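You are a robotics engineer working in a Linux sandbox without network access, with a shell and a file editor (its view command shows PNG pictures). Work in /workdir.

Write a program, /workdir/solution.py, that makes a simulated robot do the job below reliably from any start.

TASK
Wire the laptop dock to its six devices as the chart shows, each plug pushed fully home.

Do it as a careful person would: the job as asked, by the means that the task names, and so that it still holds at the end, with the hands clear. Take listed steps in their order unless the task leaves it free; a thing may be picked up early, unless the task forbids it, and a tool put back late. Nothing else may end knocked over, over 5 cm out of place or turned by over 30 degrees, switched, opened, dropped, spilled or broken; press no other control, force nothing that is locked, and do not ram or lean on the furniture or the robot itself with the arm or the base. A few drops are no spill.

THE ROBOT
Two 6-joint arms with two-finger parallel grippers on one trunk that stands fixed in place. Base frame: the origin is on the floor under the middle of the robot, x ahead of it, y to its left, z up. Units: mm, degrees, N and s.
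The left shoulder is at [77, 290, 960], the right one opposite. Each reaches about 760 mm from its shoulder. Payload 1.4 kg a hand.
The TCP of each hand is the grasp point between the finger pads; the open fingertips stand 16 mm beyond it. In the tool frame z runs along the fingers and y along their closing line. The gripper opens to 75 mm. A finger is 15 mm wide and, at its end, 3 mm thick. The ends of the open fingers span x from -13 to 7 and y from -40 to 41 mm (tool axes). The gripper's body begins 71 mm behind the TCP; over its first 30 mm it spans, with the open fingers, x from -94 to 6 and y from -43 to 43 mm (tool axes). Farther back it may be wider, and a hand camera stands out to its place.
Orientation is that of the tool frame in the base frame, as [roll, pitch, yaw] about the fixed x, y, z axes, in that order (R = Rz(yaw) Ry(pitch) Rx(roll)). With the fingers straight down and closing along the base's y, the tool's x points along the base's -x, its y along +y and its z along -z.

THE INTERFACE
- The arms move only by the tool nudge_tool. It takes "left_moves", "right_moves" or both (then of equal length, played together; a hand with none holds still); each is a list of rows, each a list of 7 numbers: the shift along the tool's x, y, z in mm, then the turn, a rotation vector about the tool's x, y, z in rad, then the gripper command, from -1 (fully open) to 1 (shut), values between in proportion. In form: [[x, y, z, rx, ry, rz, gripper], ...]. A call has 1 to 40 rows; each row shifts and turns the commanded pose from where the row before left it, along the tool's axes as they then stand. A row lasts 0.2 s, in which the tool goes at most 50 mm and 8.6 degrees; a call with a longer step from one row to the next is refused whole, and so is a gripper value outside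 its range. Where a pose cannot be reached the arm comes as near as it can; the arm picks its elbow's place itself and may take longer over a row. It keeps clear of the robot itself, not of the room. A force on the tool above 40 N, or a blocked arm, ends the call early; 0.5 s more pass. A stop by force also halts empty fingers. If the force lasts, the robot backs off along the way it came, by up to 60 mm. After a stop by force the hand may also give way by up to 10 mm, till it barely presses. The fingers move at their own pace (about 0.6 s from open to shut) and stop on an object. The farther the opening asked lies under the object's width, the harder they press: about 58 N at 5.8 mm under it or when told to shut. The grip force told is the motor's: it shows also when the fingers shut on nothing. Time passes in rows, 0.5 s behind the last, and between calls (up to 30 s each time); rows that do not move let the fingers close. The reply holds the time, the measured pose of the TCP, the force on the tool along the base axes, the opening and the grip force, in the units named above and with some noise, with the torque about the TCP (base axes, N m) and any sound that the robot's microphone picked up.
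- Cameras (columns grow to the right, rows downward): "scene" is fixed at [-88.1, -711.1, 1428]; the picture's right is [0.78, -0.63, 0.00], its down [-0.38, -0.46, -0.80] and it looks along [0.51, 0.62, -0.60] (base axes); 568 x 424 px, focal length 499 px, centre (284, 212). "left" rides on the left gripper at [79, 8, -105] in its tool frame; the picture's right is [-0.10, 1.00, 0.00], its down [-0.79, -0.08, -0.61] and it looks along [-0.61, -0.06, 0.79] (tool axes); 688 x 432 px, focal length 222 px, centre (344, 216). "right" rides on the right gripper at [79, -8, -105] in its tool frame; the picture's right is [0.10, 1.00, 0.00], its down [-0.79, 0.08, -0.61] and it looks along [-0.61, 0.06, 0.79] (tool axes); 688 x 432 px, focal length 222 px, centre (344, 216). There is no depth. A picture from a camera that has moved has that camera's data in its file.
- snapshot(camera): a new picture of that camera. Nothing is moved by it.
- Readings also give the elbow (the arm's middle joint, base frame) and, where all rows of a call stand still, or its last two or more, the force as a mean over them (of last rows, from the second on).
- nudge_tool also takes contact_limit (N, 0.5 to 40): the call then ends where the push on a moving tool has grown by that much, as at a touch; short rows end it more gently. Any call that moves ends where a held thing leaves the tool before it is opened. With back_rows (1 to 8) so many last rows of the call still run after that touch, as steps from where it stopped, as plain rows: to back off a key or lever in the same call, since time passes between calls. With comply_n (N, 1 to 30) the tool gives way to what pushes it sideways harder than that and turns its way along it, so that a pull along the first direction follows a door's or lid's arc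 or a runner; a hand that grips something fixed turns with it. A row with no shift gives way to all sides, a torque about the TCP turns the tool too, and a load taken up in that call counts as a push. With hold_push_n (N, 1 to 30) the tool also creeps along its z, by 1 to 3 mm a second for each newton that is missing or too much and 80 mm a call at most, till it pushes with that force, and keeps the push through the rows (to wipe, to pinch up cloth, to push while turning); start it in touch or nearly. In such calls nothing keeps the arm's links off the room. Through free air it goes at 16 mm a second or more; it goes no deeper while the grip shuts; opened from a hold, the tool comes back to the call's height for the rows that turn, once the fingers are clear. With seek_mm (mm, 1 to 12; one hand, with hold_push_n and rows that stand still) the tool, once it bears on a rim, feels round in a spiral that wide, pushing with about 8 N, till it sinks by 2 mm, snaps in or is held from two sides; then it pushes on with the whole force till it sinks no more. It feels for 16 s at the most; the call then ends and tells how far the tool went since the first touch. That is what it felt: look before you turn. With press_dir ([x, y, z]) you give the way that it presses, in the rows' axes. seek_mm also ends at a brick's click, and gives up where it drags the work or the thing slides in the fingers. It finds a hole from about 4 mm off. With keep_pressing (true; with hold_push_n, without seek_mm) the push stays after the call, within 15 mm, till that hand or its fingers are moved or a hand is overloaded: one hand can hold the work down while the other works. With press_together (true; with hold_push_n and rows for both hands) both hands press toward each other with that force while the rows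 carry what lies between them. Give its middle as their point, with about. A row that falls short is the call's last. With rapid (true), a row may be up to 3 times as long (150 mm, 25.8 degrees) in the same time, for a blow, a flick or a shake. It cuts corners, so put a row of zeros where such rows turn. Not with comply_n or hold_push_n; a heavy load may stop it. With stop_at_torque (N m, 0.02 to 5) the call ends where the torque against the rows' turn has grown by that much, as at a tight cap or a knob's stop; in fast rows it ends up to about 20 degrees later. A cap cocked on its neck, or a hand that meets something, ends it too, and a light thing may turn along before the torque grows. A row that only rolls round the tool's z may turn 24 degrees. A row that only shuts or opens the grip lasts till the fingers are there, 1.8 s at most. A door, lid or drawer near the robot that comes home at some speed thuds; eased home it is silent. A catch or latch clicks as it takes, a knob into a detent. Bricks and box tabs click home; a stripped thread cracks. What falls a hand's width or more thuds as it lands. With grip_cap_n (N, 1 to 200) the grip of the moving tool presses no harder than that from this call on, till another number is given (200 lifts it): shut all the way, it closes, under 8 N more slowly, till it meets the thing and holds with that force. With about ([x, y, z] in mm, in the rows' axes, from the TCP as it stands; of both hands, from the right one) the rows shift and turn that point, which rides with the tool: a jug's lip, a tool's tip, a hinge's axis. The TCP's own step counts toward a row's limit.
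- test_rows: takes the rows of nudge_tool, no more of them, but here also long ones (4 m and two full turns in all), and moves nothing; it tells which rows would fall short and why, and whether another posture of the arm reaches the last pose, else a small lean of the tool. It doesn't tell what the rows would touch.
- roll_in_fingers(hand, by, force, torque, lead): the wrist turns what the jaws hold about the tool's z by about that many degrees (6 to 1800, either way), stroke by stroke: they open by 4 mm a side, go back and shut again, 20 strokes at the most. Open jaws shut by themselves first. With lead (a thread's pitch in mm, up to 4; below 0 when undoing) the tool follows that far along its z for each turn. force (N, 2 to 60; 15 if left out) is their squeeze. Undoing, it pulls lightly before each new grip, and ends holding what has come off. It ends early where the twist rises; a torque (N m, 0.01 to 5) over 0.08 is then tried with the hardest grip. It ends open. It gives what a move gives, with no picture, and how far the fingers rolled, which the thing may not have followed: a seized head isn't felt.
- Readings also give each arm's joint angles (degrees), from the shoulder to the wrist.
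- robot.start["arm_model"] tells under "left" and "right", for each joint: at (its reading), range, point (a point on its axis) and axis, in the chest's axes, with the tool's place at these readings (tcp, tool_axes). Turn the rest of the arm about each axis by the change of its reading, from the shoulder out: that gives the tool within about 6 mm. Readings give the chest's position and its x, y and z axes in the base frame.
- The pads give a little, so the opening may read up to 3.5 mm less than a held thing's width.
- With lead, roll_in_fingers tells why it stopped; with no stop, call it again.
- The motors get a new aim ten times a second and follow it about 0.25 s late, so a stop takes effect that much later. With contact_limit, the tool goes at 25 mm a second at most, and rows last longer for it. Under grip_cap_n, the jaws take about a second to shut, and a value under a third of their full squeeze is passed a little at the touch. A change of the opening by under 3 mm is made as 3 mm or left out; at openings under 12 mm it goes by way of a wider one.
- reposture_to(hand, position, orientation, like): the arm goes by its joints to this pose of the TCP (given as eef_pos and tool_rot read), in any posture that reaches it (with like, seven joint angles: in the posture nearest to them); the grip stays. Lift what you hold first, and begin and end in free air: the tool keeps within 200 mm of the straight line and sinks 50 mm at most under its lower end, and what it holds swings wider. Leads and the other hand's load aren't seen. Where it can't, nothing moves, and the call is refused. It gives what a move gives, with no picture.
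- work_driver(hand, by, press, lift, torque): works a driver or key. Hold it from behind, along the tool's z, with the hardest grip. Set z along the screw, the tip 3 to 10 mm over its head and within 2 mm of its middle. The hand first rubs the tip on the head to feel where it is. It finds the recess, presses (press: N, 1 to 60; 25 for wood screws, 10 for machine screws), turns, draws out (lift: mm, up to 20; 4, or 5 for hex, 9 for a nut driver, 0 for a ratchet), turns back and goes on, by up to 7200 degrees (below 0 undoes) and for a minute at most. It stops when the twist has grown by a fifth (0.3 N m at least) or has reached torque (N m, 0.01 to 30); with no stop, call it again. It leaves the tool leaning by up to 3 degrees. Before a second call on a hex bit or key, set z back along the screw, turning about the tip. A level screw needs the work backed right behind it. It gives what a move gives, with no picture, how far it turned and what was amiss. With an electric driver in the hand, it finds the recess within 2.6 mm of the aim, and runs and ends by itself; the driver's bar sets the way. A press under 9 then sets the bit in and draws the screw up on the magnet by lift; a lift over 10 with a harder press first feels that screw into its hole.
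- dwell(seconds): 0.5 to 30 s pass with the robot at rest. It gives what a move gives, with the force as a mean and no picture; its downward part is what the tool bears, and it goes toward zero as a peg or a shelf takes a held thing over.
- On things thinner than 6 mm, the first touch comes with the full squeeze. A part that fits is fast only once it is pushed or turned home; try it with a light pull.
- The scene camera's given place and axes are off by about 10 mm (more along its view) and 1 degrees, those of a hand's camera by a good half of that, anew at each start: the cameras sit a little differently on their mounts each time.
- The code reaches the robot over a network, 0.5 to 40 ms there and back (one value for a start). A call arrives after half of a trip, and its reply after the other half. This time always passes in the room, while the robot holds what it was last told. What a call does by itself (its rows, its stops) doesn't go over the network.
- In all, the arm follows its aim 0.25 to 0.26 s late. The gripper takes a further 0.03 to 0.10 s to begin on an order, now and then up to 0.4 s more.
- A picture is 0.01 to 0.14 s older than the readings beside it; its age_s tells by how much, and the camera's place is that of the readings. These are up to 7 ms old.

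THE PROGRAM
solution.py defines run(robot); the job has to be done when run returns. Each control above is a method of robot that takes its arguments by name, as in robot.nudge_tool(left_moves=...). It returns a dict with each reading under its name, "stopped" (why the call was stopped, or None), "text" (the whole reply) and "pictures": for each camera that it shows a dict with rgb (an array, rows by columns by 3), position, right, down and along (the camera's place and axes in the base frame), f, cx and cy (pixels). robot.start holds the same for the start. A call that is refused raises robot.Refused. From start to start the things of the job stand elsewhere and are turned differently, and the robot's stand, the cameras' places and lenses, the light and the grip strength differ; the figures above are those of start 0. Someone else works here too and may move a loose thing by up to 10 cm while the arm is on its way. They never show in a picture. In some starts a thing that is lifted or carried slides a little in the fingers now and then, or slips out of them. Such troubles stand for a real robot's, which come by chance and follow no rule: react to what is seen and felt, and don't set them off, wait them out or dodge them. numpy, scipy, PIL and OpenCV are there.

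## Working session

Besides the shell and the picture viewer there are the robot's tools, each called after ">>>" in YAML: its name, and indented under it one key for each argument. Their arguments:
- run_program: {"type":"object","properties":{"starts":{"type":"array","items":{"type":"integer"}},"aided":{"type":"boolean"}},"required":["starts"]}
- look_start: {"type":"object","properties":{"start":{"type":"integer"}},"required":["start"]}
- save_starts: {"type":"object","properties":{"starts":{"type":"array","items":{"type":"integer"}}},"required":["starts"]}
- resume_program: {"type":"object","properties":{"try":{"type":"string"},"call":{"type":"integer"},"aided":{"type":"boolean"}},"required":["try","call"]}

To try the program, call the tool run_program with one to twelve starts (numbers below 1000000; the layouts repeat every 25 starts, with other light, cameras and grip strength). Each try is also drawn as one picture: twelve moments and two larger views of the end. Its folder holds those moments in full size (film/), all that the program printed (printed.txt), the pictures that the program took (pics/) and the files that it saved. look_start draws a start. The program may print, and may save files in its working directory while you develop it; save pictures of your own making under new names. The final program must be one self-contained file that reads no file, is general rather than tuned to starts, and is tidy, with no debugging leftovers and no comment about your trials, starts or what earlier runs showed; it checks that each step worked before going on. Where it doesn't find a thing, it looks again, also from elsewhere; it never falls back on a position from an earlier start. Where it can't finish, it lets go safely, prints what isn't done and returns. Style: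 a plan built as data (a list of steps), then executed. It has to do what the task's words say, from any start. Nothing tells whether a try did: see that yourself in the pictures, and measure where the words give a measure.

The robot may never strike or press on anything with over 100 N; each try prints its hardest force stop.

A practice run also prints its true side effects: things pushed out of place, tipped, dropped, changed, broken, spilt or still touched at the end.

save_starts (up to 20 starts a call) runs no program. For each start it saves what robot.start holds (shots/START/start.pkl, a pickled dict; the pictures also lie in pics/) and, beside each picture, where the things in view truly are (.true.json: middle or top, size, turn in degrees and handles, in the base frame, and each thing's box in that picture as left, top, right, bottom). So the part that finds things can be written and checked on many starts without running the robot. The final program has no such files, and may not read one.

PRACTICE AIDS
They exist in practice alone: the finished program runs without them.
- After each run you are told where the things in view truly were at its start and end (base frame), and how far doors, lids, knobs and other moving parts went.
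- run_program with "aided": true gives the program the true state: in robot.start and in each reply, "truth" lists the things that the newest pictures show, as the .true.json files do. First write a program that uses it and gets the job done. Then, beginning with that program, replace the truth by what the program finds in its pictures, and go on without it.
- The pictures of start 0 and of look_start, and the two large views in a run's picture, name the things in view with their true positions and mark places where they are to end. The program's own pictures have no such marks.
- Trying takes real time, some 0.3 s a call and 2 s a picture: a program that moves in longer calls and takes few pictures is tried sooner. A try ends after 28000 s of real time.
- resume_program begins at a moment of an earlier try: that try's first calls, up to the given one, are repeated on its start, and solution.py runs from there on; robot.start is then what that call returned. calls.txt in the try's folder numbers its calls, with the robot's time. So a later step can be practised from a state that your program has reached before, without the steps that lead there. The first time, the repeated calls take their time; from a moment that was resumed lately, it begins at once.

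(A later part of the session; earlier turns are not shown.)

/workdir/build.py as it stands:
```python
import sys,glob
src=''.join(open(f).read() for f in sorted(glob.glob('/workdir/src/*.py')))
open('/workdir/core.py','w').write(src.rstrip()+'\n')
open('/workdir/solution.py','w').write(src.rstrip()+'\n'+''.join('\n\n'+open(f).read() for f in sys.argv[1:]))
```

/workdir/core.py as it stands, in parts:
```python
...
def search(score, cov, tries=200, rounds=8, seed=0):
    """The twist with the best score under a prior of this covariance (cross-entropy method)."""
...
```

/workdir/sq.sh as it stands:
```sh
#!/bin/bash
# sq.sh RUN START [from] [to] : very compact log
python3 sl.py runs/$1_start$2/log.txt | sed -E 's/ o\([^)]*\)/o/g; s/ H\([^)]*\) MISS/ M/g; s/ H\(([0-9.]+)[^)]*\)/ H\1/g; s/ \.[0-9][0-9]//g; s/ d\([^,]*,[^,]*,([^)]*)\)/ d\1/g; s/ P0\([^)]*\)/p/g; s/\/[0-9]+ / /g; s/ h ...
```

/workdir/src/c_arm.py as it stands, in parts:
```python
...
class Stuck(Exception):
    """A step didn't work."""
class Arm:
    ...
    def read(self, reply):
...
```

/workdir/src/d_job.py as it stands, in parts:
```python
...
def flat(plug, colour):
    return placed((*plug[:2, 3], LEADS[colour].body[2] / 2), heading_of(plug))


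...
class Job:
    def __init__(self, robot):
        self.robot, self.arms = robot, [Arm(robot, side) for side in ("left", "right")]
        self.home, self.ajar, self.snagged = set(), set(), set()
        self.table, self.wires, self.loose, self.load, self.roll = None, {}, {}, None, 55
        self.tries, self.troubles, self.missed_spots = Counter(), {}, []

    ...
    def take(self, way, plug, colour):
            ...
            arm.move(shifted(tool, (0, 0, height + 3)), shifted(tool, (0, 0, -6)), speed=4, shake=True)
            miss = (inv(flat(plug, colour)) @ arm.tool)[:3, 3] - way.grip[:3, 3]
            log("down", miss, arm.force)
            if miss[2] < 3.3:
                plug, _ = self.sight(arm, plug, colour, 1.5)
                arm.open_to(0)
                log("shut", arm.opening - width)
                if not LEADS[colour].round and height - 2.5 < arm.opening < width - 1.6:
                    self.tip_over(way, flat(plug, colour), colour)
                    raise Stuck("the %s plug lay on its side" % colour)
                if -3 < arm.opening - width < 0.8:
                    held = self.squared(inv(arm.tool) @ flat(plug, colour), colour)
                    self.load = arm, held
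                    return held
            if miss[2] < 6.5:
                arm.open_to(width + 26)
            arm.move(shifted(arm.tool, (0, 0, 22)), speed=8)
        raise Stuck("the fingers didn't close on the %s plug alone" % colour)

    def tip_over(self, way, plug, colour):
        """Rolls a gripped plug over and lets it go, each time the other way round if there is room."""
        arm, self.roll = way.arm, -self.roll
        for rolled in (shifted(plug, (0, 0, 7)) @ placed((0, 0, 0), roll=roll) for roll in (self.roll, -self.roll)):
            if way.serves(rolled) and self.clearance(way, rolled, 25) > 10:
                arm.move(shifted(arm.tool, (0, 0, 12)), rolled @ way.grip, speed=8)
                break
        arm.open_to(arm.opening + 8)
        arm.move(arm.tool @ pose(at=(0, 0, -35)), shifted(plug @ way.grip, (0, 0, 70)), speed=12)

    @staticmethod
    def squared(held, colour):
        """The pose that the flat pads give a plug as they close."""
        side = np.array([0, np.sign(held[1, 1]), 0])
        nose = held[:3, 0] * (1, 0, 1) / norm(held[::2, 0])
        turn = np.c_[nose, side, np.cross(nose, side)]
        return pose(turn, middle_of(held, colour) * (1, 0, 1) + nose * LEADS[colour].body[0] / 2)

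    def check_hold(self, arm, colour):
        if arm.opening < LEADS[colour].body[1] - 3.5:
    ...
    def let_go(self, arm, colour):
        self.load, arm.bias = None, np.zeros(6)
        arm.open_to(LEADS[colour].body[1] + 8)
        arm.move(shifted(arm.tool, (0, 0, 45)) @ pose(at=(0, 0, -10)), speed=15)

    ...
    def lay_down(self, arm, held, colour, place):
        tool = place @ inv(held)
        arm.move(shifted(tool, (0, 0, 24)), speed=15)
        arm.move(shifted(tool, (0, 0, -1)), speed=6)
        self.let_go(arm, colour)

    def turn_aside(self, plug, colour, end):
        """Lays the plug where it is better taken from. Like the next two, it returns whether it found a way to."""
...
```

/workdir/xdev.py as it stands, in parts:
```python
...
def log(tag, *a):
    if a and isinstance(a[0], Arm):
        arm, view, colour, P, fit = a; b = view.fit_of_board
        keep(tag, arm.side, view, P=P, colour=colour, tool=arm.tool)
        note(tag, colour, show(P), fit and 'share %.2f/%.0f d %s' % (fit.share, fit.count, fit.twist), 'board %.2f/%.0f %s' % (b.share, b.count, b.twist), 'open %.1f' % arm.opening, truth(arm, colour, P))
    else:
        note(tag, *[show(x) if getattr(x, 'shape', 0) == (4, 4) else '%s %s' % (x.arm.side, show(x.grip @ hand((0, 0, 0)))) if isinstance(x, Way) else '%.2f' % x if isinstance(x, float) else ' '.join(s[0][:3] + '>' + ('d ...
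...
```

View /workdir/v/a.png

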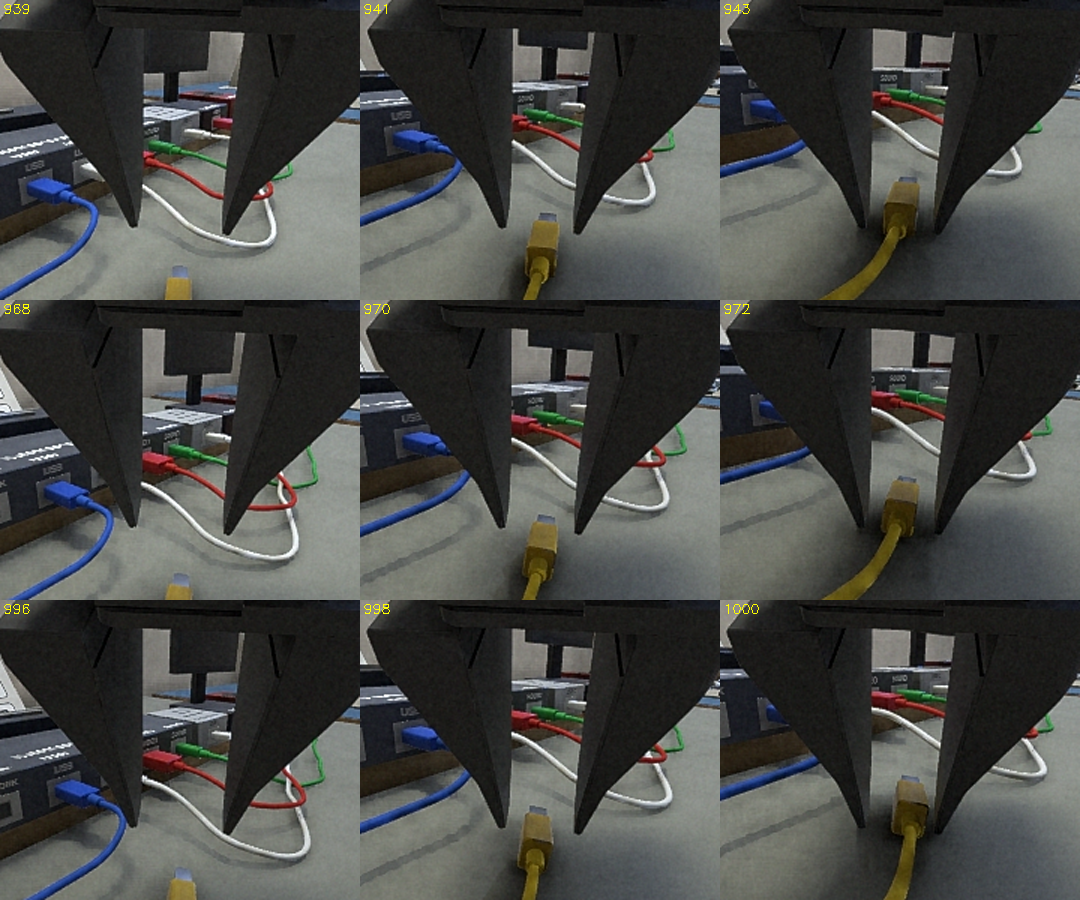

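```bash
cd /workdir && python3 - <<'E'
import re,glob,collections
d=collections.defaultdict(list)
for f in sorted(glob.glob('runs/02[1-6]_start*/log.txt')):
    c=None
    for l in open(f):
        m=re.search(r'=== STEP (\w+)',l)
        if m:c=m[1]
        m=re.search(r'\] shut (-?[\d.]+)',l)
        if m:d[c].append(float(m[1]))
for c,v in d.items(): print(c,len(v),sorted(v)[:8],sorted(v)[-6:])
E
python3 - <<'E'
import re
p='/workdir/src/d_job.py';s=open(p).read()
s=s.replace('''                    self.tip_over(way, flat(plug, colour), colour)
                    raise Stuck("the %s plug lay on its side" % colour)
''','''                    self.let_go(arm, colour)
                    raise Stuck("the %s plug lies on its side" % colour)
''')
a=s.index('    def tip_over');b=s.index('    @staticmethod\n    def squared')
s=s[:a]+s[b:]
s=s.replace("self.table, self.wires, self.loose, self.load, self.roll = None, {}, {}, None, 55","self.table, self.wires, self.loose, self.load = None, {}, {}, None")
open(p,'w').write(s)
E
grep -n "roll" src/d_job.py; python3 build.py xdev.py; python3 -c "import core"; cat st.py
```

```text
yellow 81 [-2.1, -2.1, -2.1, -2.1, -0.6, -0.5, -0.5, -0.4] [0.0, 0.0, 0.0, 0.2, 0.2, 0.2]
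black 55 [-0.9, -0.9, -0.9, -0.9, -0.8, -0.8, -0.8, -0.7] [-0.4, -0.3, -0.3, -0.3, -0.3, -0.2]
red 86 [-0.8, -0.8, -0.8, -0.8, -0.8, -0.8, -0.7, -0.7] [0.9, 1.3, 1.9, 2.3, 2.3, 2.6]
white 60 [-11.6, -11.5, -11.5, -1.2, -1.1, -1.1, -1.1, -1.1] [-0.7, -0.7, -0.7, -0.7, -0.6, -0.5]
green 53 [-1.5, -1.4, -1.4, -1.4, -1.4, -1.4, -1.4, -1.4] [-1.0, -0.9, -0.9, -0.9, -0.7, -0.5]
blue 61 [-15.4, -13.8, -5.9, -0.8, -0.8, -0.8, -0.7, -0.7] [-0.2, -0.2, -0.2, -0.2, -0.2, 0.0]
import sys,glob,re,collections
run=int(sys.argv[1]);C=collections.Counter()
for d in sorted(glob.glob('runs/%03d_*'%run),key=lambda d:int(d.split('start')[1])):
    L=open(d+'/log.txt').read();c=collections.Counter()
    for m in re.findall(r'\] stuck (.*)',L): c[re.sub(r'\b(black|yellow|blue|white|red|green|left|right) |(dock|router|screen|speaker|card reader|backup drive|power supply).*|the |;.*','',m)[:34]]+=1
    C+=c
    print(d[9:],'steps',L.count('=== STEP'),'drag',L.count('] drag'),'aside',L.count('] aside'),'rake',L.count('] rake'),'miss',L.count('] missed'),'pop',L.count('pop'),'leant',L.count('leant'),{k:v for k,v in c.items() if "snap" not in k})
print(C)
```

>>> run_program:
  starts: [44,45,46,47,49,25,27,29,33,37,38,39]

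```text
start 44: the program ran to its end; ended at 1919 s after 1400 calls; force stops 2, the hardest at 58 N; side effects: none; picture: runs/031_start44/film.png
truly, at the start (base frame, mm): black lead middle [286.0, 27.0, 743.0]; black plug middle [251.0, 209.0, 745.0], turned 10.0 degrees; black plug middle [325.0, -155.0, 745.0], turned -169.0 degrees; yellow lead middle [382.0, -392.0, 744.0]; yellow plug middle [399.0, -203.0, 746.0], turned -5.0 degrees; yellow plug middle [367.0, -582.0, 746.0], turned 175.0 degrees; blue lead middle [380.0, 95.0, 743.0]; blue plug middle [380.0, 282.0, 744.0], turned 0.0 degrees; blue plug middle [380.0, -92.0, 744.0], turned 180.0 degrees; white lead middle [372.0, -341.0, 744.0]; white plug middle [382.0, -155.0, 744.0], turned -4.0 degrees; white plug middle [359.0, -526.0, 744.0], turned 172.0 degrees; red lead middle [290.0, 98.0, 744.0]; red plug middle [302.0, 284.0, 745.0], turned -2.0 degrees; red plug middle [252.0, -82.0, 746.0], turned 165.0 degrees; green lead middle [328.0, -345.0, 743.0]
truly, at the end (base frame, mm): black lead middle [368.0, 102.0, 755.0]; black plug middle [446.0, 225.0, 771.0], turned -89.0 degrees; black plug middle [446.0, -18.0, 771.0], turned -90.0 degrees; yellow lead middle [374.0, 37.0, 758.0]; yellow plug middle [449.0, 141.0, 771.0], turned -88.0 degrees; yellow plug middle [449.0, -62.0, 771.0], turned -91.0 degrees; blue lead middle [374.0, -54.0, 761.0]; blue plug middle [447.0, 54.0, 771.0], turned -87.0 degrees; blue plug middle [446.0, -108.0, 771.0], turned -89.0 degrees; white lead middle [336.0, -230.0, 757.0]; white plug middle [346.0, -175.0, 744.0], turned -69.0 degrees; white plug middle [446.0, -315.0, 771.0], turned -89.0 degrees; red lead middle [360.0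, -277.0, 756.0]; red plug middle [446.0, -197.0, 771.0], turned -90.0 degrees; red plug middle [445.0, -399.0, 771.0], turned -94.0 degrees; green lead middle [374.0, -373.0, 757.0]
Not done: the white lead isn't home in the dock (stopped in row 7 (right hand): the force on the tool passed its limit at 40 N (the readings are from after the stop); the commanded pose is now the measured one).

start 45: the program ran to its end; ended at 833 s after 605 calls; force stops 0; side effects: none; picture: runs/031_start45/film.png
truly, at the start (base frame, mm): black lead middle [329.0, 11.0, 743.0]; black plug middle [342.0, 197.0, 745.0], turned -4.0 degrees; black plug middle [315.0, -175.0, 745.0], turned 176.0 degrees; yellow lead middle [406.0, -430.0, 744.0]; yellow plug middle [373.0, -249.0, 746.0], turned 4.0 degrees; yellow plug middle [446.0, -612.0, 746.0], turned -171.0 degrees; blue lead middle [460.0, -37.0, 743.0]; blue plug middle [455.0, 150.0, 744.0], turned 2.0 degrees; blue plug middle [465.0, -224.0, 744.0], turned -178.0 degrees; white lead middle [292.0, -287.0, 743.0]; white plug middle [292.0, -100.0, 744.0], turned 0.0 degrees; white plug middle [291.0, -474.0, 744.0], turned 180.0 degrees; red lead middle [358.0, 78.0, 743.0]; red plug middle [349.0, 265.0, 745.0], turned 1.0 degrees; red plug middle [353.0, -107.0, 745.0], turned -179.0 degrees; green lead middle [408.0, -411.0, 743.0]
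truly, at the end (base frame, mm): black lead middle [416.0, 58.0, 761.0]; black plug middle [496.0, 175.0, 771.0], turned -90.0 degrees; black plug middle [496.0, -68.0, 771.0], turned -90.0 degrees; yellow lead middle [407.0, -11.0, 754.0]; yellow plug middle [499.0, 91.0, 771.0], turned -88.0 degrees; yellow plug middle [499.0, -113.0, 771.0], turned -90.0 degrees; blue lead middle [402.0, -65.0, 756.0]; blue plug middle [497.0, 5.0, 771.0], turned -90.0 degrees; blue plug middle [497.0, -158.0, 771.0], turned -90.0 degrees; white lead middle [403.0, -274.0, 756.0]; white plug middle [497.0, -203.0, 771.0], turned -90.0 degrees; white plug middle [496.0, -365.0, 771.0], turned -90.0 degrees; red lead middle [407.0, -341.0, 755.0]; red plug middle [496.0, -248.0, 771.0], turned -90.0 degrees; red plug middle [496.0, -450.0, 771.0], turned -90.0 degrees; green lead middle [418.0, -407.0, 755.0]

start 46: the program ran to its end; ended at 987 s after 707 calls; force stops 0; side effects: none; picture: runs/031_start46/film.png
truly, at the start (base frame, mm): black lead middle [317.0, 261.0, 743.0]; black plug middle [368.0, 440.0, 745.0], turned -16.0 degrees; black plug middle [266.0, 82.0, 745.0], turned 164.0 degrees; yellow lead middle [365.0, -176.0, 743.0]; yellow plug middle [398.0, 10.0, 746.0], turned -10.0 degrees; yellow plug middle [333.0, -362.0, 746.0], turned 173.0 degrees; blue lead middle [409.0, 80.0, 743.0]; blue plug middle [399.0, 267.0, 744.0], turned 3.0 degrees; blue plug middle [420.0, -106.0, 744.0], turned -177.0 degrees; white lead middle [394.0, -302.0, 744.0]; white plug middle [325.0, -128.0, 744.0], turned 29.0 degrees; white plug middle [432.0, -483.0, 744.0], turned -171.0 degrees; red lead middle [383.0, 189.0, 743.0]; red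 plug middle [431.0, 366.0, 745.0], turned -12.0 degrees; red plug middle [355.0, 2.0, 745.0], turned 168.0 degrees; green lead middle [269.0, -246.0, 743.0]
truly, at the end (base frame, mm): black lead middle [367.0, 207.0, 755.0]; black plug middle [446.0, 325.0, 771.0], turned -90.0 degrees; black plug middle [446.0, 82.0, 771.0], turned -90.0 degrees; yellow lead middle [358.0, 142.0, 754.0]; yellow plug middle [449.0, 242.0, 771.0], turned -92.0 degrees; yellow plug middle [449.0, 38.0, 771.0], turned -90.0 degrees; blue lead middle [404.0, 73.0, 753.0]; blue plug middle [447.0, 155.0, 771.0], turned -91.0 degrees; blue plug middle [447.0, -8.0, 771.0], turned -89.0 degrees; white lead middle [360.0, -120.0, 755.0]; white plug middle [446.0, -52.0, 772.0], turned -91.0 degrees; white plug middle [446.0, -215.0, 771.0], turned -91.0 degrees; red lead middle [358.0, -182.0, 755.0]; red plug middle [446.0, -98.0, 771.0], turned -90.0 degrees; red plug middle [445.0, -299.0, 771.0], turned -94.0 degrees; green lead middle [368.0, -260.0, 759.0]

start 47: the program ran to its end; ended at 1375 s after 972 calls; force stops 0; side effects: none; picture: runs/031_start47/film.png
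truly, at the start (base frame, mm): black lead middle [324.0, 163.0, 743.0]; black plug middle [369.0, 344.0, 745.0], turned -14.0 degrees; black plug middle [279.0, -17.0, 745.0], turned 166.0 degrees; yellow lead middle [419.0, -290.0, 743.0]; yellow plug middle [420.0, -102.0, 746.0], turned -4.0 degrees; yellow plug middle [422.0, -479.0, 746.0], turned -179.0 degrees; blue lead middle [385.0, 156.0, 744.0]; blue plug middle [404.0, 340.0, 744.0], turned -7.0 degrees; blue plug middle [369.0, -29.0, 744.0], turned 173.0 degrees; white lead middle [403.0, -361.0, 744.0]; white plug middle [433.0, -180.0, 744.0], turned -11.0 degrees; white plug middle [382.0, -546.0, 744.0], turned 173.0 degrees; red lead middle [362.0, 66.0, 743.0]; red plug middle [420.0, 242.0, 745.0], turned -14.0 degrees; red plug middle [303.0, -111.0, 745.0], turned 162.0 degrees; green lead middle [338.0, -393.0, 743.0]
truly, at the end (base frame, mm): black lead middle [367.0, 156.0, 759.0]; black plug middle [446.0, 275.0, 771.0], turned -90.0 degrees; black plug middle [446.0, 32.0, 771.0], turned -90.0 degrees; yellow lead middle [333.0, 72.0, 760.0]; yellow plug middle [449.0, 192.0, 771.0], turned -89.0 degrees; yellow plug middle [293.0, -15.0, 747.0], turned -81.0 degrees; blue lead middle [359.0, 45.0, 755.0]; blue plug middle [447.0, 105.0, 771.0], turned -91.0 degrees; blue plug middle [447.0, -58.0, 771.0], turned -90.0 degrees; white lead middle [355.0, -179.0, 756.0]; white plug middle [446.0, -103.0, 771.0], turned -87.0 degrees; white plug middle [447.0, -265.0, 771.0], turned -89.0 degrees; red lead middle [362.0, -259.0, 756.0]; red plug middle [446.0, -148.0, 771.0], turned -90.0 degrees; red plug middle [446.0, -350.0, 771.0], turned -90.0 degrees; green lead middle [367.0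, -311.0, 757.0]
Not done: the yellow lead isn't home in the dock (the yellow plug lies on its side).

start 49: the program ran to its end; ended at 1455 s after 1065 calls; force stops 0; side effects: none; picture: runs/031_start49/film.png
truly, at the start (base frame, mm): black lead middle [322.0, 92.0, 743.0]; black plug middle [304.0, 278.0, 745.0], turned 5.0 degrees; black plug middle [339.0, -93.0, 745.0], turned -175.0 degrees; yellow lead middle [407.0, -362.0, 743.0]; yellow plug middle [404.0, -172.0, 746.0], turned 1.0 degrees; yellow plug middle [410.0, -551.0, 746.0], turned -179.0 degrees; blue lead middle [424.0, 48.0, 743.0]; blue plug middle [416.0, 235.0, 744.0], turned 8.0 degrees; blue plug middle [465.0, -136.0, 744.0], turned -172.0 degrees; white lead middle [469.0, -370.0, 743.0]; white plug middle [495.0, -185.0, 744.0], turned -8.0 degrees; white plug middle [443.0, -554.0, 744.0], turned 172.0 degrees; red lead middle [424.0, 152.0, 743.0]; red plug middle [391.0, 335.0, 745.0], turned 10.0 degrees; red plug middle [457.0, -31.0, 745.0], turned -170.0 degrees; green lead middle [336.0, -338.0, 743.0]
truly, at the end (base frame, mm): black lead middle [415.0, 110.0, 761.0]; black plug middle [496.0, 225.0, 771.0], turned -90.0 degrees; black plug middle [495.0, -17.0, 771.0], turned -92.0 degrees; yellow lead middle [467.0, 7.0, 789.0]; yellow plug middle [498.0, 141.0, 771.0], turned -88.0 degrees; yellow plug middle [499.0, -63.0, 771.0], turned 90.0 degrees; blue lead middle [400.0, -21.0, 754.0]; blue plug middle [496.0, 55.0, 771.0], turned -91.0 degrees; blue plug middle [497.0, -107.0, 771.0], turned -92.0 degrees; white lead middle [406.0, -216.0, 754.0]; white plug middle [495.0, -152.0, 771.0], turned -92.0 degrees; white plug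 middle [497.0, -315.0, 771.0], turned -90.0 degrees; red lead middle [403.0, -300.0, 754.0]; red plug middle [495.0, -198.0, 771.0], turned -87.0 degrees; red plug middle [496.0, -400.0, 771.0], turned -91.0 degrees; green lead middle [424.0, -347.0, 764.0]

start 25: the program ran to its end; ended at 1506 s after 1106 calls; force stops 0; side effects: none; picture: runs/031_start25/film.png
truly, at the start (base frame, mm): black lead middle [385.0, 78.0, 743.0]; black plug middle [402.0, 264.0, 745.0], turned -5.0 degrees; black plug middle [367.0, -107.0, 745.0], turned 175.0 degrees; yellow lead middle [457.0, -241.0, 744.0]; yellow plug middle [511.0, -61.0, 746.0], turned -17.0 degrees; yellow plug middle [403.0, -422.0, 746.0], turned 164.0 degrees; blue lead middle [471.0, 129.0, 743.0]; blue plug middle [477.0, 316.0, 744.0], turned -2.0 degrees; blue plug middle [464.0, -58.0, 744.0], turned 178.0 degrees; white lead middle [498.0, -359.0, 743.0]; white plug middle [528.0, -175.0, 744.0], turned -9.0 degrees; white plug middle [469.0, -544.0, 744.0], turned 171.0 degrees; red lead middle [464.0, 212.0, 747.0]; red plug middle [499.0, 394.0, 745.0], turned -9.0 degrees; red plug middle [440.0, 27.0, 745.0], turned 171.0 degrees; green lead middle [436.0, -305.0, 743.0]
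truly, at the end (base frame, mm): black lead middle [467.0, 155.0, 760.0]; black plug middle [546.0, 275.0, 771.0], turned -89.0 degrees; black plug middle [546.0, 32.0, 771.0], turned -90.0 degrees; yellow lead middle [458.0, 89.0, 754.0]; yellow plug middle [549.0, 192.0, 771.0], turned -90.0 degrees; yellow plug middle [549.0, -13.0, 771.0], turned -90.0 degrees; blue lead middle [434.0, -149.0, 758.0]; blue plug middle [320.0, -232.0, 749.0], turned -102.0 degrees; blue plug middle [546.0, -59.0, 771.0], turned -86.0 degrees; white lead middle [454.0, -180.0, 762.0]; white plug middle [546.0, -102.0, 771.0], turned -93.0 degrees; white plug middle [547.0, -265.0, 771.0], turned -89.0 degrees; red lead middle [460.0, -248.0, 759.0]; red plug middle [545.0, -149.0, 771.0], turned -86.0 degrees; red plug middle [545.0, -350.0, 771.0], turned -92.0 degrees; green lead middle [474.0, -298.0, 768.0]
Not done: the blue lead isn't home in the backup drive (the blue plug lies on its side).

start 27: the program ran to its end; ended at 886 s after 673 calls; force stops 2, the hardest at 40 N; side effects: none; picture: runs/031_start27/film.png
truly, at the start (base frame, mm): black lead middle [358.0, 194.0, 743.0]; black plug middle [366.0, 381.0, 745.0], turned -3.0 degrees; black plug middle [350.0, 9.0, 745.0], turned 177.0 degrees; yellow lead middle [433.0, -270.0, 743.0]; yellow plug middle [442.0, -81.0, 746.0], turned -3.0 degrees; yellow plug middle [424.0, -459.0, 746.0], turned 177.0 degrees; blue lead middle [507.0, 218.0, 743.0]; blue plug middle [504.0, 405.0, 744.0], turned 1.0 degrees; blue plug middle [509.0, 31.0, 744.0], turned -179.0 degrees; white lead middle [483.0, -233.0, 743.0]; white plug middle [502.0, -47.0, 744.0], turned -6.0 degrees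; white plug middle [465.0, -419.0, 744.0], turned 174.0 degrees; red lead middle [423.0, 173.0, 743.0]; red plug middle [413.0, 358.0, 745.0], turned 3.0 degrees; red plug middle [433.0, -13.0, 745.0], turned -177.0 degrees; green lead middle [370.0, -236.0, 743.0]
truly, at the end (base frame, mm): black lead middle [467.0, 208.0, 759.0]; black plug middle [546.0, 325.0, 771.0], turned -90.0 degrees; black plug middle [546.0, 83.0, 771.0], turned -91.0 degrees; yellow lead middle [459.0, 130.0, 756.0]; yellow plug middle [549.0, 242.0, 771.0], turned -90.0 degrees; yellow plug middle [549.0, 37.0, 771.0], turned -89.0 degrees; blue lead middle [479.0, 109.0, 757.0]; blue plug middle [547.0, 155.0, 771.0], turned -91.0 degrees; blue plug middle [546.0, -7.0, 770.0], turned -91.0 degrees; white lead middle [452.0, -127.0, 755.0]; white plug middle [547.0, -52.0, 771.0], turned -90.0 degrees; white plug middle [546.0, -215.0, 771.0], turned -90.0 degrees; red lead middle [458.0, -191.0, 757.0]; red plug middle [545.0, -97.0, 772.0], turned -90.0 degrees; red plug middle [546.0, -300.0, 771.0], turned -91.0 degrees; green lead middle [467.0, -259.0, 760.0]

start 29: the program ran to its end; ended at 919 s after 677 calls; force stops 1, the hardest at 40 N; side effects: none; picture: runs/031_start29/film.png
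truly, at the start (base frame, mm): black lead middle [446.0, 203.0, 743.0]; black plug middle [440.0, 390.0, 745.0], turned 2.0 degrees; black plug middle [452.0, 17.0, 745.0], turned -178.0 degrees; yellow lead middle [439.0, -338.0, 743.0]; yellow plug middle [415.0, -150.0, 746.0], turned 7.0 degrees; yellow plug middle [463.0, -526.0, 746.0], turned -173.0 degrees; blue lead middle [516.0, 120.0, 743.0]; blue plug middle [535.0, 306.0, 744.0], turned -6.0 degrees; blue plug middle [497.0, -66.0, 744.0], turned 174.0 degrees; white lead middle [486.0, -332.0, 743.0]; white plug middle [470.0, -146.0, 744.0], turned 5.0 degrees; white plug middle [503.0, -518.0, 744.0], turned -175.0 degrees; red lead middle [381.0, 142.0, 743.0]; red plug middle [396.0, 327.0, 745.0], turned -5.0 degrees; red plug middle [366.0, -44.0, 745.0], turned 175.0 degrees; green lead middle [398.0, -293.0, 743.0]
truly, at the end (base frame, mm): black lead middle [465.0, 154.0, 756.0]; black plug middle [546.0, 275.0, 771.0], turned -90.0 degrees; black plug middle [546.0, 32.0, 771.0], turned -91.0 degrees; yellow lead middle [458.0, 79.0, 756.0]; yellow plug middle [549.0, 192.0, 771.0], turned -89.0 degrees; yellow plug middle [549.0, -13.0, 771.0], turned -90.0 degrees; blue lead middle [471.0, 56.0, 757.0]; blue plug middle [547.0, 105.0, 771.0], turned -90.0 degrees; blue plug middle [547.0, -58.0, 771.0], turned -91.0 degrees; white lead middle [455.0, -178.0, 755.0]; white plug middle [547.0, -103.0, 771.0], turned -91.0 degrees; white plug middle [547.0, -265.0, 771.0], turned -90.0 degrees; red lead middle [456.0, -240.0, 757.0]; red plug middle [546.0, -148.0, 771.0], turned -90.0 degrees; red plug middle [545.0, -350.0, 771.0], turned -92.0 degrees; green lead middle [468.0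, -310.0, 759.0]

start 33: the program ran to its end; ended at 975 s after 703 calls; force stops 0; side effects: none; picture: runs/031_start33/film.png
truly, at the start (base frame, mm): black lead middle [346.0, 249.0, 744.0]; black plug middle [318.0, 434.0, 745.0], turned 6.0 degrees; black plug middle [358.0, 64.0, 745.0], turned -174.0 degrees; yellow lead middle [337.0, -331.0, 743.0]; yellow plug middle [324.0, -142.0, 746.0], turned 4.0 degrees; yellow plug middle [351.0, -520.0, 746.0], turned -176.0 degrees; blue lead middle [380.0, 145.0, 743.0]; blue plug middle [380.0, 332.0, 744.0], turned 0.0 degrees; blue plug middle [380.0, -42.0, 744.0], turned 180.0 degrees; white lead middle [405.0, -242.0, 743.0]; white plug middle [414.0, -56.0, 744.0], turned -3.0 degrees; white plug middle [398.0, -428.0, 744.0], turned 177.0 degrees; red lead middle [308.0, 126.0, 743.0]; red plug middle [315.0, 312.0, 745.0], turned -2.0 degrees; red plug middle [302.0, -60.0, 745.0], turned 178.0 degrees; green lead middle [374.0, -419.0, 743.0]
truly, at the end (base frame, mm): black lead middle [372.0, 160.0, 755.0]; black plug middle [446.0, 275.0, 771.0], turned -90.0 degrees; black plug middle [446.0, 32.0, 771.0], turned -89.0 degrees; yellow lead middle [358.0, 91.0, 755.0]; yellow plug middle [448.0, 192.0, 771.0], turned -91.0 degrees; yellow plug middle [449.0, -12.0, 771.0], turned -90.0 degrees; blue lead middle [353.0, 34.0, 756.0]; blue plug middle [447.0, 105.0, 771.0], turned -89.0 degrees; blue plug middle [447.0, -58.0, 771.0], turned -90.0 degrees; white lead middle [394.0, -198.0, 754.0]; white plug middle [447.0, -103.0, 771.0], turned -90.0 degrees; white plug middle [446.0, -266.0, 771.0], turned -88.0 degrees; red lead middle [357.0, -241.0, 755.0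]; red plug middle [446.0, -148.0, 771.0], turned -90.0 degrees; red plug middle [446.0, -350.0, 771.0], turned -91.0 degrees; green lead middle [368.0, -311.0, 756.0]

start 37: the program ran to its end; ended at 900 s after 653 calls; force stops 0; side effects: none; picture: runs/031_start37/film.png
truly, at the start (base frame, mm): black lead middle [333.0, 272.0, 743.0]; black plug middle [353.0, 457.0, 745.0], turned -6.0 degrees; black plug middle [314.0, 87.0, 745.0], turned 174.0 degrees; yellow lead middle [402.0, -192.0, 744.0]; yellow plug middle [431.0, -8.0, 746.0], turned -12.0 degrees; yellow plug middle [354.0, -369.0, 746.0], turned 158.0 degrees; blue lead middle [418.0, 243.0, 746.0]; blue plug middle [421.0, 429.0, 744.0], turned -1.0 degrees; blue plug middle [417.0, 55.0, 744.0], turned 179.0 degrees; white lead middle [377.0, -264.0, 743.0]; white plug middle [382.0, -81.0, 744.0], turned -11.0 degrees; white plug middle [392.0, -449.0, 744.0], turned -179.0 degrees; red lead middle [401.0, 173.0, 743.0]; red plug middle [421.0, 358.0, 745.0], turned -6.0 degrees; red plug middle [382.0, -11.0, 745.0], turned 174.0 degrees; green lead middle [283.0, -120.0, 743.0]
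truly, at the end (base frame, mm): black lead middle [381.0, 207.0, 768.0]; black plug middle [446.0, 325.0, 771.0], turned -90.0 degrees; black plug middle [446.0, 82.0, 771.0], turned -90.0 degrees; yellow lead middle [374.0, 140.0, 765.0]; yellow plug middle [449.0, 242.0, 771.0], turned -90.0 degrees; yellow plug middle [449.0, 38.0, 771.0], turned -90.0 degrees; blue lead middle [382.0, 97.0, 769.0]; blue plug middle [447.0, 155.0, 771.0], turned -91.0 degrees; blue plug middle [447.0, -7.0, 771.0], turned -91.0 degrees; white lead middle [353.0, -133.0, 756.0]; white plug middle [447.0, -53.0, 771.0], turned -90.0 degrees; white plug middle [446.0, -215.0, 770.0], turned -89.0 degrees; red lead middle [363.0, -177.0, 755.0]; red plug middle [446.0, -97.0, 771.0], turned -90.0 degrees; red plug middle [445.0, -300.0, 771.0], turned -91.0 degrees; green lead middle [367.0, -259.0, 761.0]

start 38: the program ran to its end; ended at 1099 s after 800 calls; force stops 0; side effects: none; picture: runs/031_start38/film.png
truly, at the start (base frame, mm): black lead middle [334.0, 185.0, 743.0]; black plug middle [351.0, 370.0, 745.0], turned -5.0 degrees; black plug middle [316.0, 0.0, 745.0], turned 175.0 degrees; yellow lead middle [468.0, -275.0, 743.0]; yellow plug middle [474.0, -86.0, 746.0], turned -2.0 degrees; yellow plug middle [457.0, -464.0, 746.0], turned 173.0 degrees; blue lead middle [437.0, 207.0, 743.0]; blue plug middle [420.0, 392.0, 744.0], turned 7.0 degrees; blue plug middle [467.0, 21.0, 744.0], turned -173.0 degrees; white lead middle [463.0, -194.0, 745.0]; white plug middle [432.0, -19.0, 744.0], turned 1.0 degrees; white plug middle [453.0, -360.0, 744.0], turned 154.0 degrees; red lead middle [474.0, 313.0, 743.0]; red plug middle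 [471.0, 499.0, 745.0], turned 1.0 degrees; red plug middle [477.0, 127.0, 745.0], turned -179.0 degrees; green lead middle [408.0, -298.0, 743.0]
truly, at the end (base frame, mm): black lead middle [416.0, 257.0, 762.0]; black plug middle [496.0, 375.0, 771.0], turned -90.0 degrees; black plug middle [496.0, 133.0, 771.0], turned -90.0 degrees; yellow lead middle [410.0, 183.0, 754.0]; yellow plug middle [499.0, 292.0, 771.0], turned -90.0 degrees; yellow plug middle [499.0, 87.0, 771.0], turned -90.0 degrees; blue lead middle [403.0, 137.0, 756.0]; blue plug middle [497.0, 205.0, 771.0], turned -90.0 degrees; blue plug middle [497.0, 42.0, 771.0], turned -90.0 degrees; white lead middle [404.0, -74.0, 758.0]; white plug middle [497.0, -2.0, 771.0], turned -90.0 degrees; white plug middle [496.0, -165.0, 772.0], turned -90.0 degrees; red lead middle [415.0, -128.0, 759.0]; red plug middle [496.0, -48.0, 771.0], turned -89.0 degrees; red plug middle [495.0, -249.0, 771.0], turned -93.0 degrees; green lead middle [430.0, -213.0, 755.0]

start 39: the program ran to its end; ended at 871 s after 657 calls; force stops 0; side effects: none; picture: runs/031_start39/film.png
truly, at the start (base frame, mm): black lead middle [493.0, 341.0, 744.0]; black plug middle [441.0, 522.0, 745.0], turned 12.0 degrees; black plug middle [520.0, 158.0, 745.0], turned -168.0 degrees; yellow lead middle [441.0, -249.0, 743.0]; yellow plug middle [426.0, -60.0, 746.0], turned 5.0 degrees; yellow plug middle [456.0, -438.0, 746.0], turned -175.0 degrees; blue lead middle [495.0, 221.0, 743.0]; blue plug middle [506.0, 407.0, 744.0], turned -3.0 degrees; blue plug middle [484.0, 34.0, 744.0], turned 177.0 degrees; white lead middle [488.0, -219.0, 743.0]; white plug middle [477.0, -33.0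, 744.0], turned 3.0 degrees; white plug middle [499.0, -406.0, 744.0], turned -177.0 degrees; red lead middle [420.0, 235.0, 743.0]; red plug middle [455.0, 418.0, 745.0], turned -11.0 degrees; red plug middle [385.0, 52.0, 745.0], turned 169.0 degrees; green lead middle [360.0, -164.0, 743.0]
truly, at the end (base frame, mm): black lead middle [467.0, 257.0, 755.0]; black plug middle [546.0, 375.0, 771.0], turned -90.0 degrees; black plug middle [546.0, 133.0, 771.0], turned -90.0 degrees; yellow lead middle [458.0, 179.0, 755.0]; yellow plug middle [548.0, 292.0, 771.0], turned -89.0 degrees; yellow plug middle [549.0, 88.0, 771.0], turned -90.0 degrees; blue lead middle [484.0, 161.0, 756.0]; blue plug middle [547.0, 205.0, 771.0], turned -91.0 degrees; blue plug middle [547.0, 43.0, 770.0], turned -91.0 degrees; white lead middle [454.0, -85.0, 755.0]; white plug middle [547.0, -2.0, 771.0], turned -90.0 degrees; white plug middle [546.0, -165.0, 771.0], turned -89.0 degrees; red lead middle [461.0, -140.0, 761.0]; red plug middle [545.0, -47.0, 770.0], turned -90.0 degrees; red plug middle [546.0, -250.0, 771.0], turned -90.0 degrees; green lead middle [469.0, -205.0, 760.0]
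```

```bash
cd /workdir && python3 st.py 31; for s in 47 25; do echo == $s; ./sq.sh 031 $s 1 99 230; done
```

```text
start25 steps 33 drag 9 aside 10 rake 0 miss 2 pop 1 leant 0 {'plug lies on its side': 5}
start27 steps 15 drag 0 aside 2 rake 0 miss 1 pop 0 leant 0 {}
start29 steps 15 drag 0 aside 2 rake 0 miss 2 pop 0 leant 0 {}
start33 steps 19 drag 3 aside 3 rake 0 miss 3 pop 0 leant 0 {"plug doesn't lie as it seemed to": 1}
start37 steps 17 drag 2 aside 3 rake 0 miss 1 pop 0 leant 0 {}
start38 steps 22 drag 4 aside 2 rake 1 miss 2 pop 0 leant 0 {'something keeps plug off its socke': 1}
start39 steps 17 drag 1 aside 2 rake 0 miss 0 pop 0 leant 0 {}
start44 steps 37 drag 9 aside 4 rake 1 miss 12 pop 1 leant 0 {"plug doesn't lie as it seemed to": 2, 'plug lies on its side': 2, "fingers didn't close on plug alone": 2, 'something keeps plug off its socke': 2, "fingers didn't close on cable alon": 2, "plug doesn't find its hole": 1, 'stopped in row 7 (hand): force on ': 1}
start45 steps 15 drag 2 aside 1 rake 0 miss 2 pop 0 leant 0 {}
start46 steps 19 drag 4 aside 2 rake 0 miss 3 pop 0 leant 0 {}
start47 steps 30 drag 9 aside 3 rake 0 miss 8 pop 0 leant 0 {'plug slipped out of fingers': 1, "plug doesn't find its hole": 1, 'plug lies on its side': 5, "fingers didn't close on cable alon": 2}
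start49 steps 29 drag 11 aside 3 rake 0 miss 2 pop 0 leant 0 {"fingers didn't close on cable alon": 2}
Counter({'plug lies on its side': 12, "plug didn't snap into ": 11, "fingers didn't close on cable alon": 6, "plug doesn't lie as it seemed to": 3, 'something keeps plug off its socke': 3, "fingers didn't close on plug alone": 2, "plug doesn't find its hole": 2, 'stopped in row 7 (hand): force on ': 1, 'plug slipped out of fingers': 1})
== 47
 S4 PLAN red>V bla>d yel>V blu>d yel>d whi>d gre>d red>d blu>V whi>V gre>V bla>V
[32 40s] red screen: @(-154,-37,-110) N sc1.3 hi0.0 ASIDE(-80,-25,-45) d0.7 s-0.40 S4
[61 83s] black dock: @(-186,60,-118) L sc0.9 hi0.0 d1.7 s-0.60 v-107 H0.83oo P13(-4.4)p !snap P22(-0.4) G(0.60 0.2) S4
[96 135s] yellow router: @(-32,-17,80) N sc1.1 hi0.0 ASIDE(-110,-53,0) d-0.2 s-0.30 S4
[123 173s] blue dock: @(-87,42,-96) L sc1.3 hi0.0 d0.6 s-0.50 v-72 H0.94o !snap P13(-2.6) G(0.88 -0.3) S4
[155 218s] yellow router: @(-103,-47,19) L sc1.2 hi0.0 d1.2 s-0.30 v-110 H0.83ooooo P13(-8.4) P22(-6.3) !snap P29(-2.8) G(0.84 -0.6) S4
[196 278s] green dock: @(-113,-119,86) R sc1.3 hi0.0 d0.3 s-1.10 v-81 H0.80ooo P13(-5.5) P22(-2.4) !snap P29(0.4) G(0.59 -0.) S4
[232 332s] red screen: @(-80,-27,-47) R sc0.9 hi1.0 DRAG(-119,14 by -36,18 c0.17) CAB(1.60) S4
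[255 364s] yellow dock: @(-83,-62,-83) L sc1.1 hi0.7 DRAG(-91,8 by -49,104 c1.42) CAB(2.20) S4
[280 404s] white card reader: @(-84,-305,-78) R sc1.3 hi0.0 d-0. s-0.80 v-71 H1.00ooooo P13(-5.8)p !snap P22(-1.5) G(0.86 0.2) S4
[318 457s] white dock: @(-113,84,66) R sc1.3 hi0.9 DRAG(-168,-17 by 64,-39 c0.55) CAB(2.20) S4
[343 494s] yellow dock: @(-118,10,-57) R sc1.0 hi1.0 DRAG(-161,164 by 33,68 c1.05) CAB(2.20) S4
[366 529s] white dock: @(-113,75,80) R sc1.3 hi0.0 d0.3 s-0.80 v-82 H0.88oooooo P13(-4.5)p P22(-3.7) !snap P29(-1.) G(0.83 0.6) S4
[406 587s] blue backup drive: @(-63,347,73) L sc1.3 hi0.0 d0.1 s-0.20 v-64 H1.00o P13(-7.2)p P22(-6.8) !snap P29(-3.2) G(0.60 -0.1) S4
[442 638s] red screen: @(-133,-5,-58) R sc1.3 hi0.0 d1.1 s-0.40 v-88 H1.00oooooo P13(-3.5) !snap P22(0.7) G(0.95 0.) S4
[480 692s] red dock: @(-97,51,73) R sc0.9 hi1.0 d0.3 s-0.40 v-76 <stuck the red plug slipped out of the fingers> S4
[509 729s] yellow dock: @(-127,-22,-149) L sc0.7 hi1.0 d0.3 s0.00 v-86 H0.71oooooo P13(-10.8)p Moooooo P13(-11.7)p Moooooo P13(-11.1)p Moooooo P13(-11.9)p Moooooo P13(-12.3)p Mooo P13(-10.8)p Moo P13(-11.5)p Moooo P13(-11.1)p M <s
[604 884s] yellow dock: @(-135,32,-53) R sc1.3 hi0.0 d0.5 s-2.10 <stuck the yellow plug lies on its side> S4
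[629 915s] yellow dock: @(-137,29,-47) R sc1.3 hi0.0 DRAG(-160,68 by 26,-30 c0.12) CAB(0.00) <stuck the fingers didn't close on the yellow cable alone> S4
[653 951s] red dock: @(-73,26,57) R sc1.1 hi1.0 DRAG(-134,-136 by 6,-115 c1.41) CAB(2.20) S4
[676 985s] red dock: @(-122,-70,59) R sc1.3 hi1.0 d0.4 s-0.40 v-85 H1.00o P13(-4.3) !snap P22(0.1) G(0.89 -0.3) S4
[711 1032s] green speaker: @(-120,-419,-86) R sc1.3 hi0.0 d0.6 s-1.10 v-84 H1.00oo P13(-5.4) P22(-4.3) P29(-2.) G(0.95 -2.4) G(0.56 -2.7) G(0.81 -2.7) <stuck the green plug didn't snap into the speaker>
[739 1074s] green speaker: G(0.69 -2.7) G(0.60 -2.7) G(0.72 -2.6) !snap P22(-0.4) G(0.78 -1.1) G(0.63 -0.9) G(0.74 -0.9) S4
[773 1109s] black power supply: @(-90,411,67) L sc1.0 hi0.0 d0. s-0.30 v-73 H0.79ooo P13(-4.4)p !snap P22(-0.3) G(0.79 -0.) S4
[809 1159s] yellow dock: @(-148,43,-38) L sc1.3 hi0.0 d1.1 s-2.10 <stuck the yellow plug lies on its side> S4
[836 1191s] yellow dock: @(-148,38,-42) L sc1.3 hi0.0 DRAG(-164,84 by 30,-26 c0.65) CAB(1.90) S4
[861 1224s] yellow dock: @(-122,10,-39) R sc1.2 hi0.0 d0.4 s-2.10 <stuck the yellow plug lies on its side> S4
[886 1254s] yellow dock: @(-124,12,-39) R sc1.3 hi0.0 DRAG(-159,45 by 19,35 c0.62) CAB(0.00) <stuck the fingers didn't close on the yellow cable alone> S4
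[909 1286s] yellow dock: @(-120,11,-39) R sc1.3 hi0.0 d0.4 s-2.10 <stuck the yellow plug lies on its side> S4
[934 1316s] yellow dock: @(-122,10,-34) R sc1.3 hi0.0 DRAG(-135,59 by -20,35 c0.17) CAB(1.60) S4
[957 1352s] yellow dock: @(-157,61,-28) N sc1.3 hi0.0 ASIDE(-120,37,-45) d1.6 s-2.10 <stuck the yellow plug lies on its side>
[972 1375s] end
== 25
 S4 PLAN red>V yel>V blu>d yel>d whi>d gre>d red>d blu>V bla>V bla>d whi>V gre>V
[32 39s] red screen: @(-116,98,-97) N sc1.3 hi0.0 ASIDE(-130,2,-45) d0.3 s-0.80 S4
[61 79s] yellow router: @(-41,24,71) N sc1.1 hi0.0 ASIDE(-100,120,45) d0.9 s-0.30 S4
[88 117s] white dock: @(-26,-87,82) R sc1.3 hi0.0 d0.2 s-1.00 v-51 H0.88o P13(-5.9)p !snap P22(-2.6) G(0.95 -0.4) S4
[124 169s] yellow router: @(-95,121,56) L sc1.3 hi0.0 d0.8 s-0.10 v-185 H0.91o P13(-9.) P22(-6.) !snapB P29(-4.6) G(0.91 -0.2) S4
[160 219s] green dock: @(-147,-32,96) R sc1.0 hi0.4 d2.6 s-1.50 v-93 H1.00oooo P13(-5.8) P22(-3.6) !snapB P29(0.3) G(0.78 0.2) S4
[199 276s] yellow dock: @(-161,-30,-97) L sc1.1 hi0.3 d1.4 s-0.10 v-98 H0.75o P13(-13.7)p Mooooo P13(-5.8) P22(-3.8) !snap P29(-0.3) G(0.67 -0.1) S4
[241 339s] red screen: @(-134,-2,-72) R sc1.3 hi0.0 d1.6 s-0.80 v-110 H0.90oo P13(-1.8)p P22(-0.9) !snapB P29(2.7) G(0.87 0.2) S4
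[279 394s] black dock: @(-191,-36,-94) L sc1.2 hi0.0 d2.3 s-0.90 v-109 H0.80o P13(-2.3) !snap P22(1.4) G(0.65 0.7) S4
[312 440s] blue dock: @(-82,-49,-133) N sc0.8 hi1.0 ASIDE(-140,-85,-60) d0.4 s-0.50 !pop G(0.81 0.1) G(0.65 0.) G(0.14 -7.5) G(0.14 -7.7) G(0.15 -7.9) G(0.69 -0.2) G(0.63 0.6) G(0.86 -0.3) S4
[363 504s] blue dock: @(-128,-93,-109) N sc0.7 hi1.0 DRAG(-69,14 by -20,35 c0.92) CAB(1.90) S4
[386 537s] white dock: @(-42,-38,-10) R sc1.3 hi0.0 d-0.1 s-1.00 v-57 H0.88oooooo P13(-6.5)p !snap P22(-3.2) G(0.81 0.6) S4
[427 593s] blue dock: @(-116,-86,-100) N sc1.0 hi0.8 ASIDE(-160,-86,-60) d3.9 d3.7 d1. s-0.50 S4
[468 649s] blue dock: @(-168,-98,-104) N sc1.3 hi0.0 ASIDE(-160,-86,-60) d0.4 s-0.50 S4
[497 689s] blue dock: @(-166,-104,-104) N sc1.3 hi0.0 ASIDE(-160,-128,-60) d0.9 s-0.50 S4
[526 728s] black power supply: @(-150,373,64) L sc1.1 hi0.0 d0.6 s-0.90 v-94 H0.56ooo P13(-3.9) !snap P22(0.9) G(0.85 0.4) S4
[562 778s] blue dock: @(-166,-134,-90) R sc1.4 hi0.0 d1.3 s-0.30 v-100 H0.80ooooo P13(-3.7)p Moooooo P13(-5.4)p P22(-3.8) !snap P29(-1.) G(0.99 -0.1) S4
[610 849s] blue backup drive: @(-80,227,47) L sc1.3 hi1.0 DRAG(-136,119 by -53,-102 c0.99) CAB(1.90) S4
[633 886s] blue backup drive: @(-98,132,29) L sc1.2 hi1.0 DRAG(-155,94 by -55,-51 c0.42) CAB(1.90) S4
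[658 921s] blue backup drive: @(-164,90,41) L sc1.0 hi0.0 d1.7 s-7.20 <stuck the blue plug lies on its side> S4
[685 953s] blue backup drive: @(-166,91,41) L sc1.0 hi0.0 DRAG(-200,58 by 17,-114 c0.31) CAB(1.40) S4
[708 988s] blue backup drive: @(-178,-6,78) N sc1.0 hi0.0 ASIDE(-140,78,30) d0.8 s-7.20 <stuck the blue plug lies on its side> S4
[735 1023s] blue backup drive: @(-178,-6,68) N sc1.0 hi0.0 DRAG(-197,-70 by -1,-75 c0.25) CAB(2.20) S4
[760 1060s] blue backup drive: @(-198,-149,150) N sc1.3 hi0.0 ASIDE(-190,-101,-90) d1.1 s-7.20 <stuck the blue plug lies on its side> S4
[787 1092s] blue backup drive: @(-198,-148,151) N sc1.2 hi0.0 DRAG(-152,-175 by 6,-40 c0.54) CAB(2.20) S4
[812 1124s] blue backup drive: @(-191,-186,156) N sc1.2 hi0.0 ASIDE(-190,-18,-120) d1.2 s-7.20 <stuck the blue plug lies on its side> S4
[839 1156s] blue backup drive: @(-191,-187,161) N sc1.1 hi0.0 DRAG(-93,-164 by -67,93 c0.87) CAB(1.20) S4
[864 1194s] blue backup drive: @(-194,-159,169) N sc1.3 hi0.0 ASIDE(-190,-63,-105) d0.8 s-7.20 <stuck the blue plug lies on its side> S4
[891 1226s] blue backup drive: @(-192,-156,169) N sc1.2 hi0.0 DRAG(-101,-129 by -17,36 c0.68) CAB(1.70) S4
[916 1262s] red dock: @(-102,22,82) R sc1.3 hi1.0 d0.8 s-0.10 v-77 H0.74oooooo P13(-6.3)p P22(-6.9) P29(-5.3) G(0.90 -2.5) G(0.78 -2.3) G(0.86 -2.5) <stuck the red plug didn't snap into the dock>
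[949 1311s] red dock: G(0.71 -2.4) G(0.85 -2.4) G(0.95 -2.4) P22(-1.3) !snapB P29(2.2) G(0.88 0.7) S4
[982 1344s] white card reader: @(-88,-339,-102) R sc1.3 hi0.8 DRAG(-52,-181 by -97,62 c1.19) CAB(1.90) S4
[1007 1384s] white card reader: @(-88,-277,-57) R sc1.3 hi0.0 d0.2 s-1.00 v-73 H1.00o P13(-6.)p !snap P22(-2.7) G(0.95 0.) S4
[1043 1431s] green speaker: @(-104,-302,-57) R sc1.3 hi0.0 d-0.1 s-1.50 v-78 H1.00o P13(-5.) !snap P22(-0.1) G(0.76 -0.) G(0.69 0.) G(0.79 -0.8) G(1.00 -0.7) G(1.00 -0.4) G(1.00 0.2) G(0.65 -0.2) G(0.88 -0.3) G(0.81 0.) G(0.74 -0.
[1106 1506s] end
```

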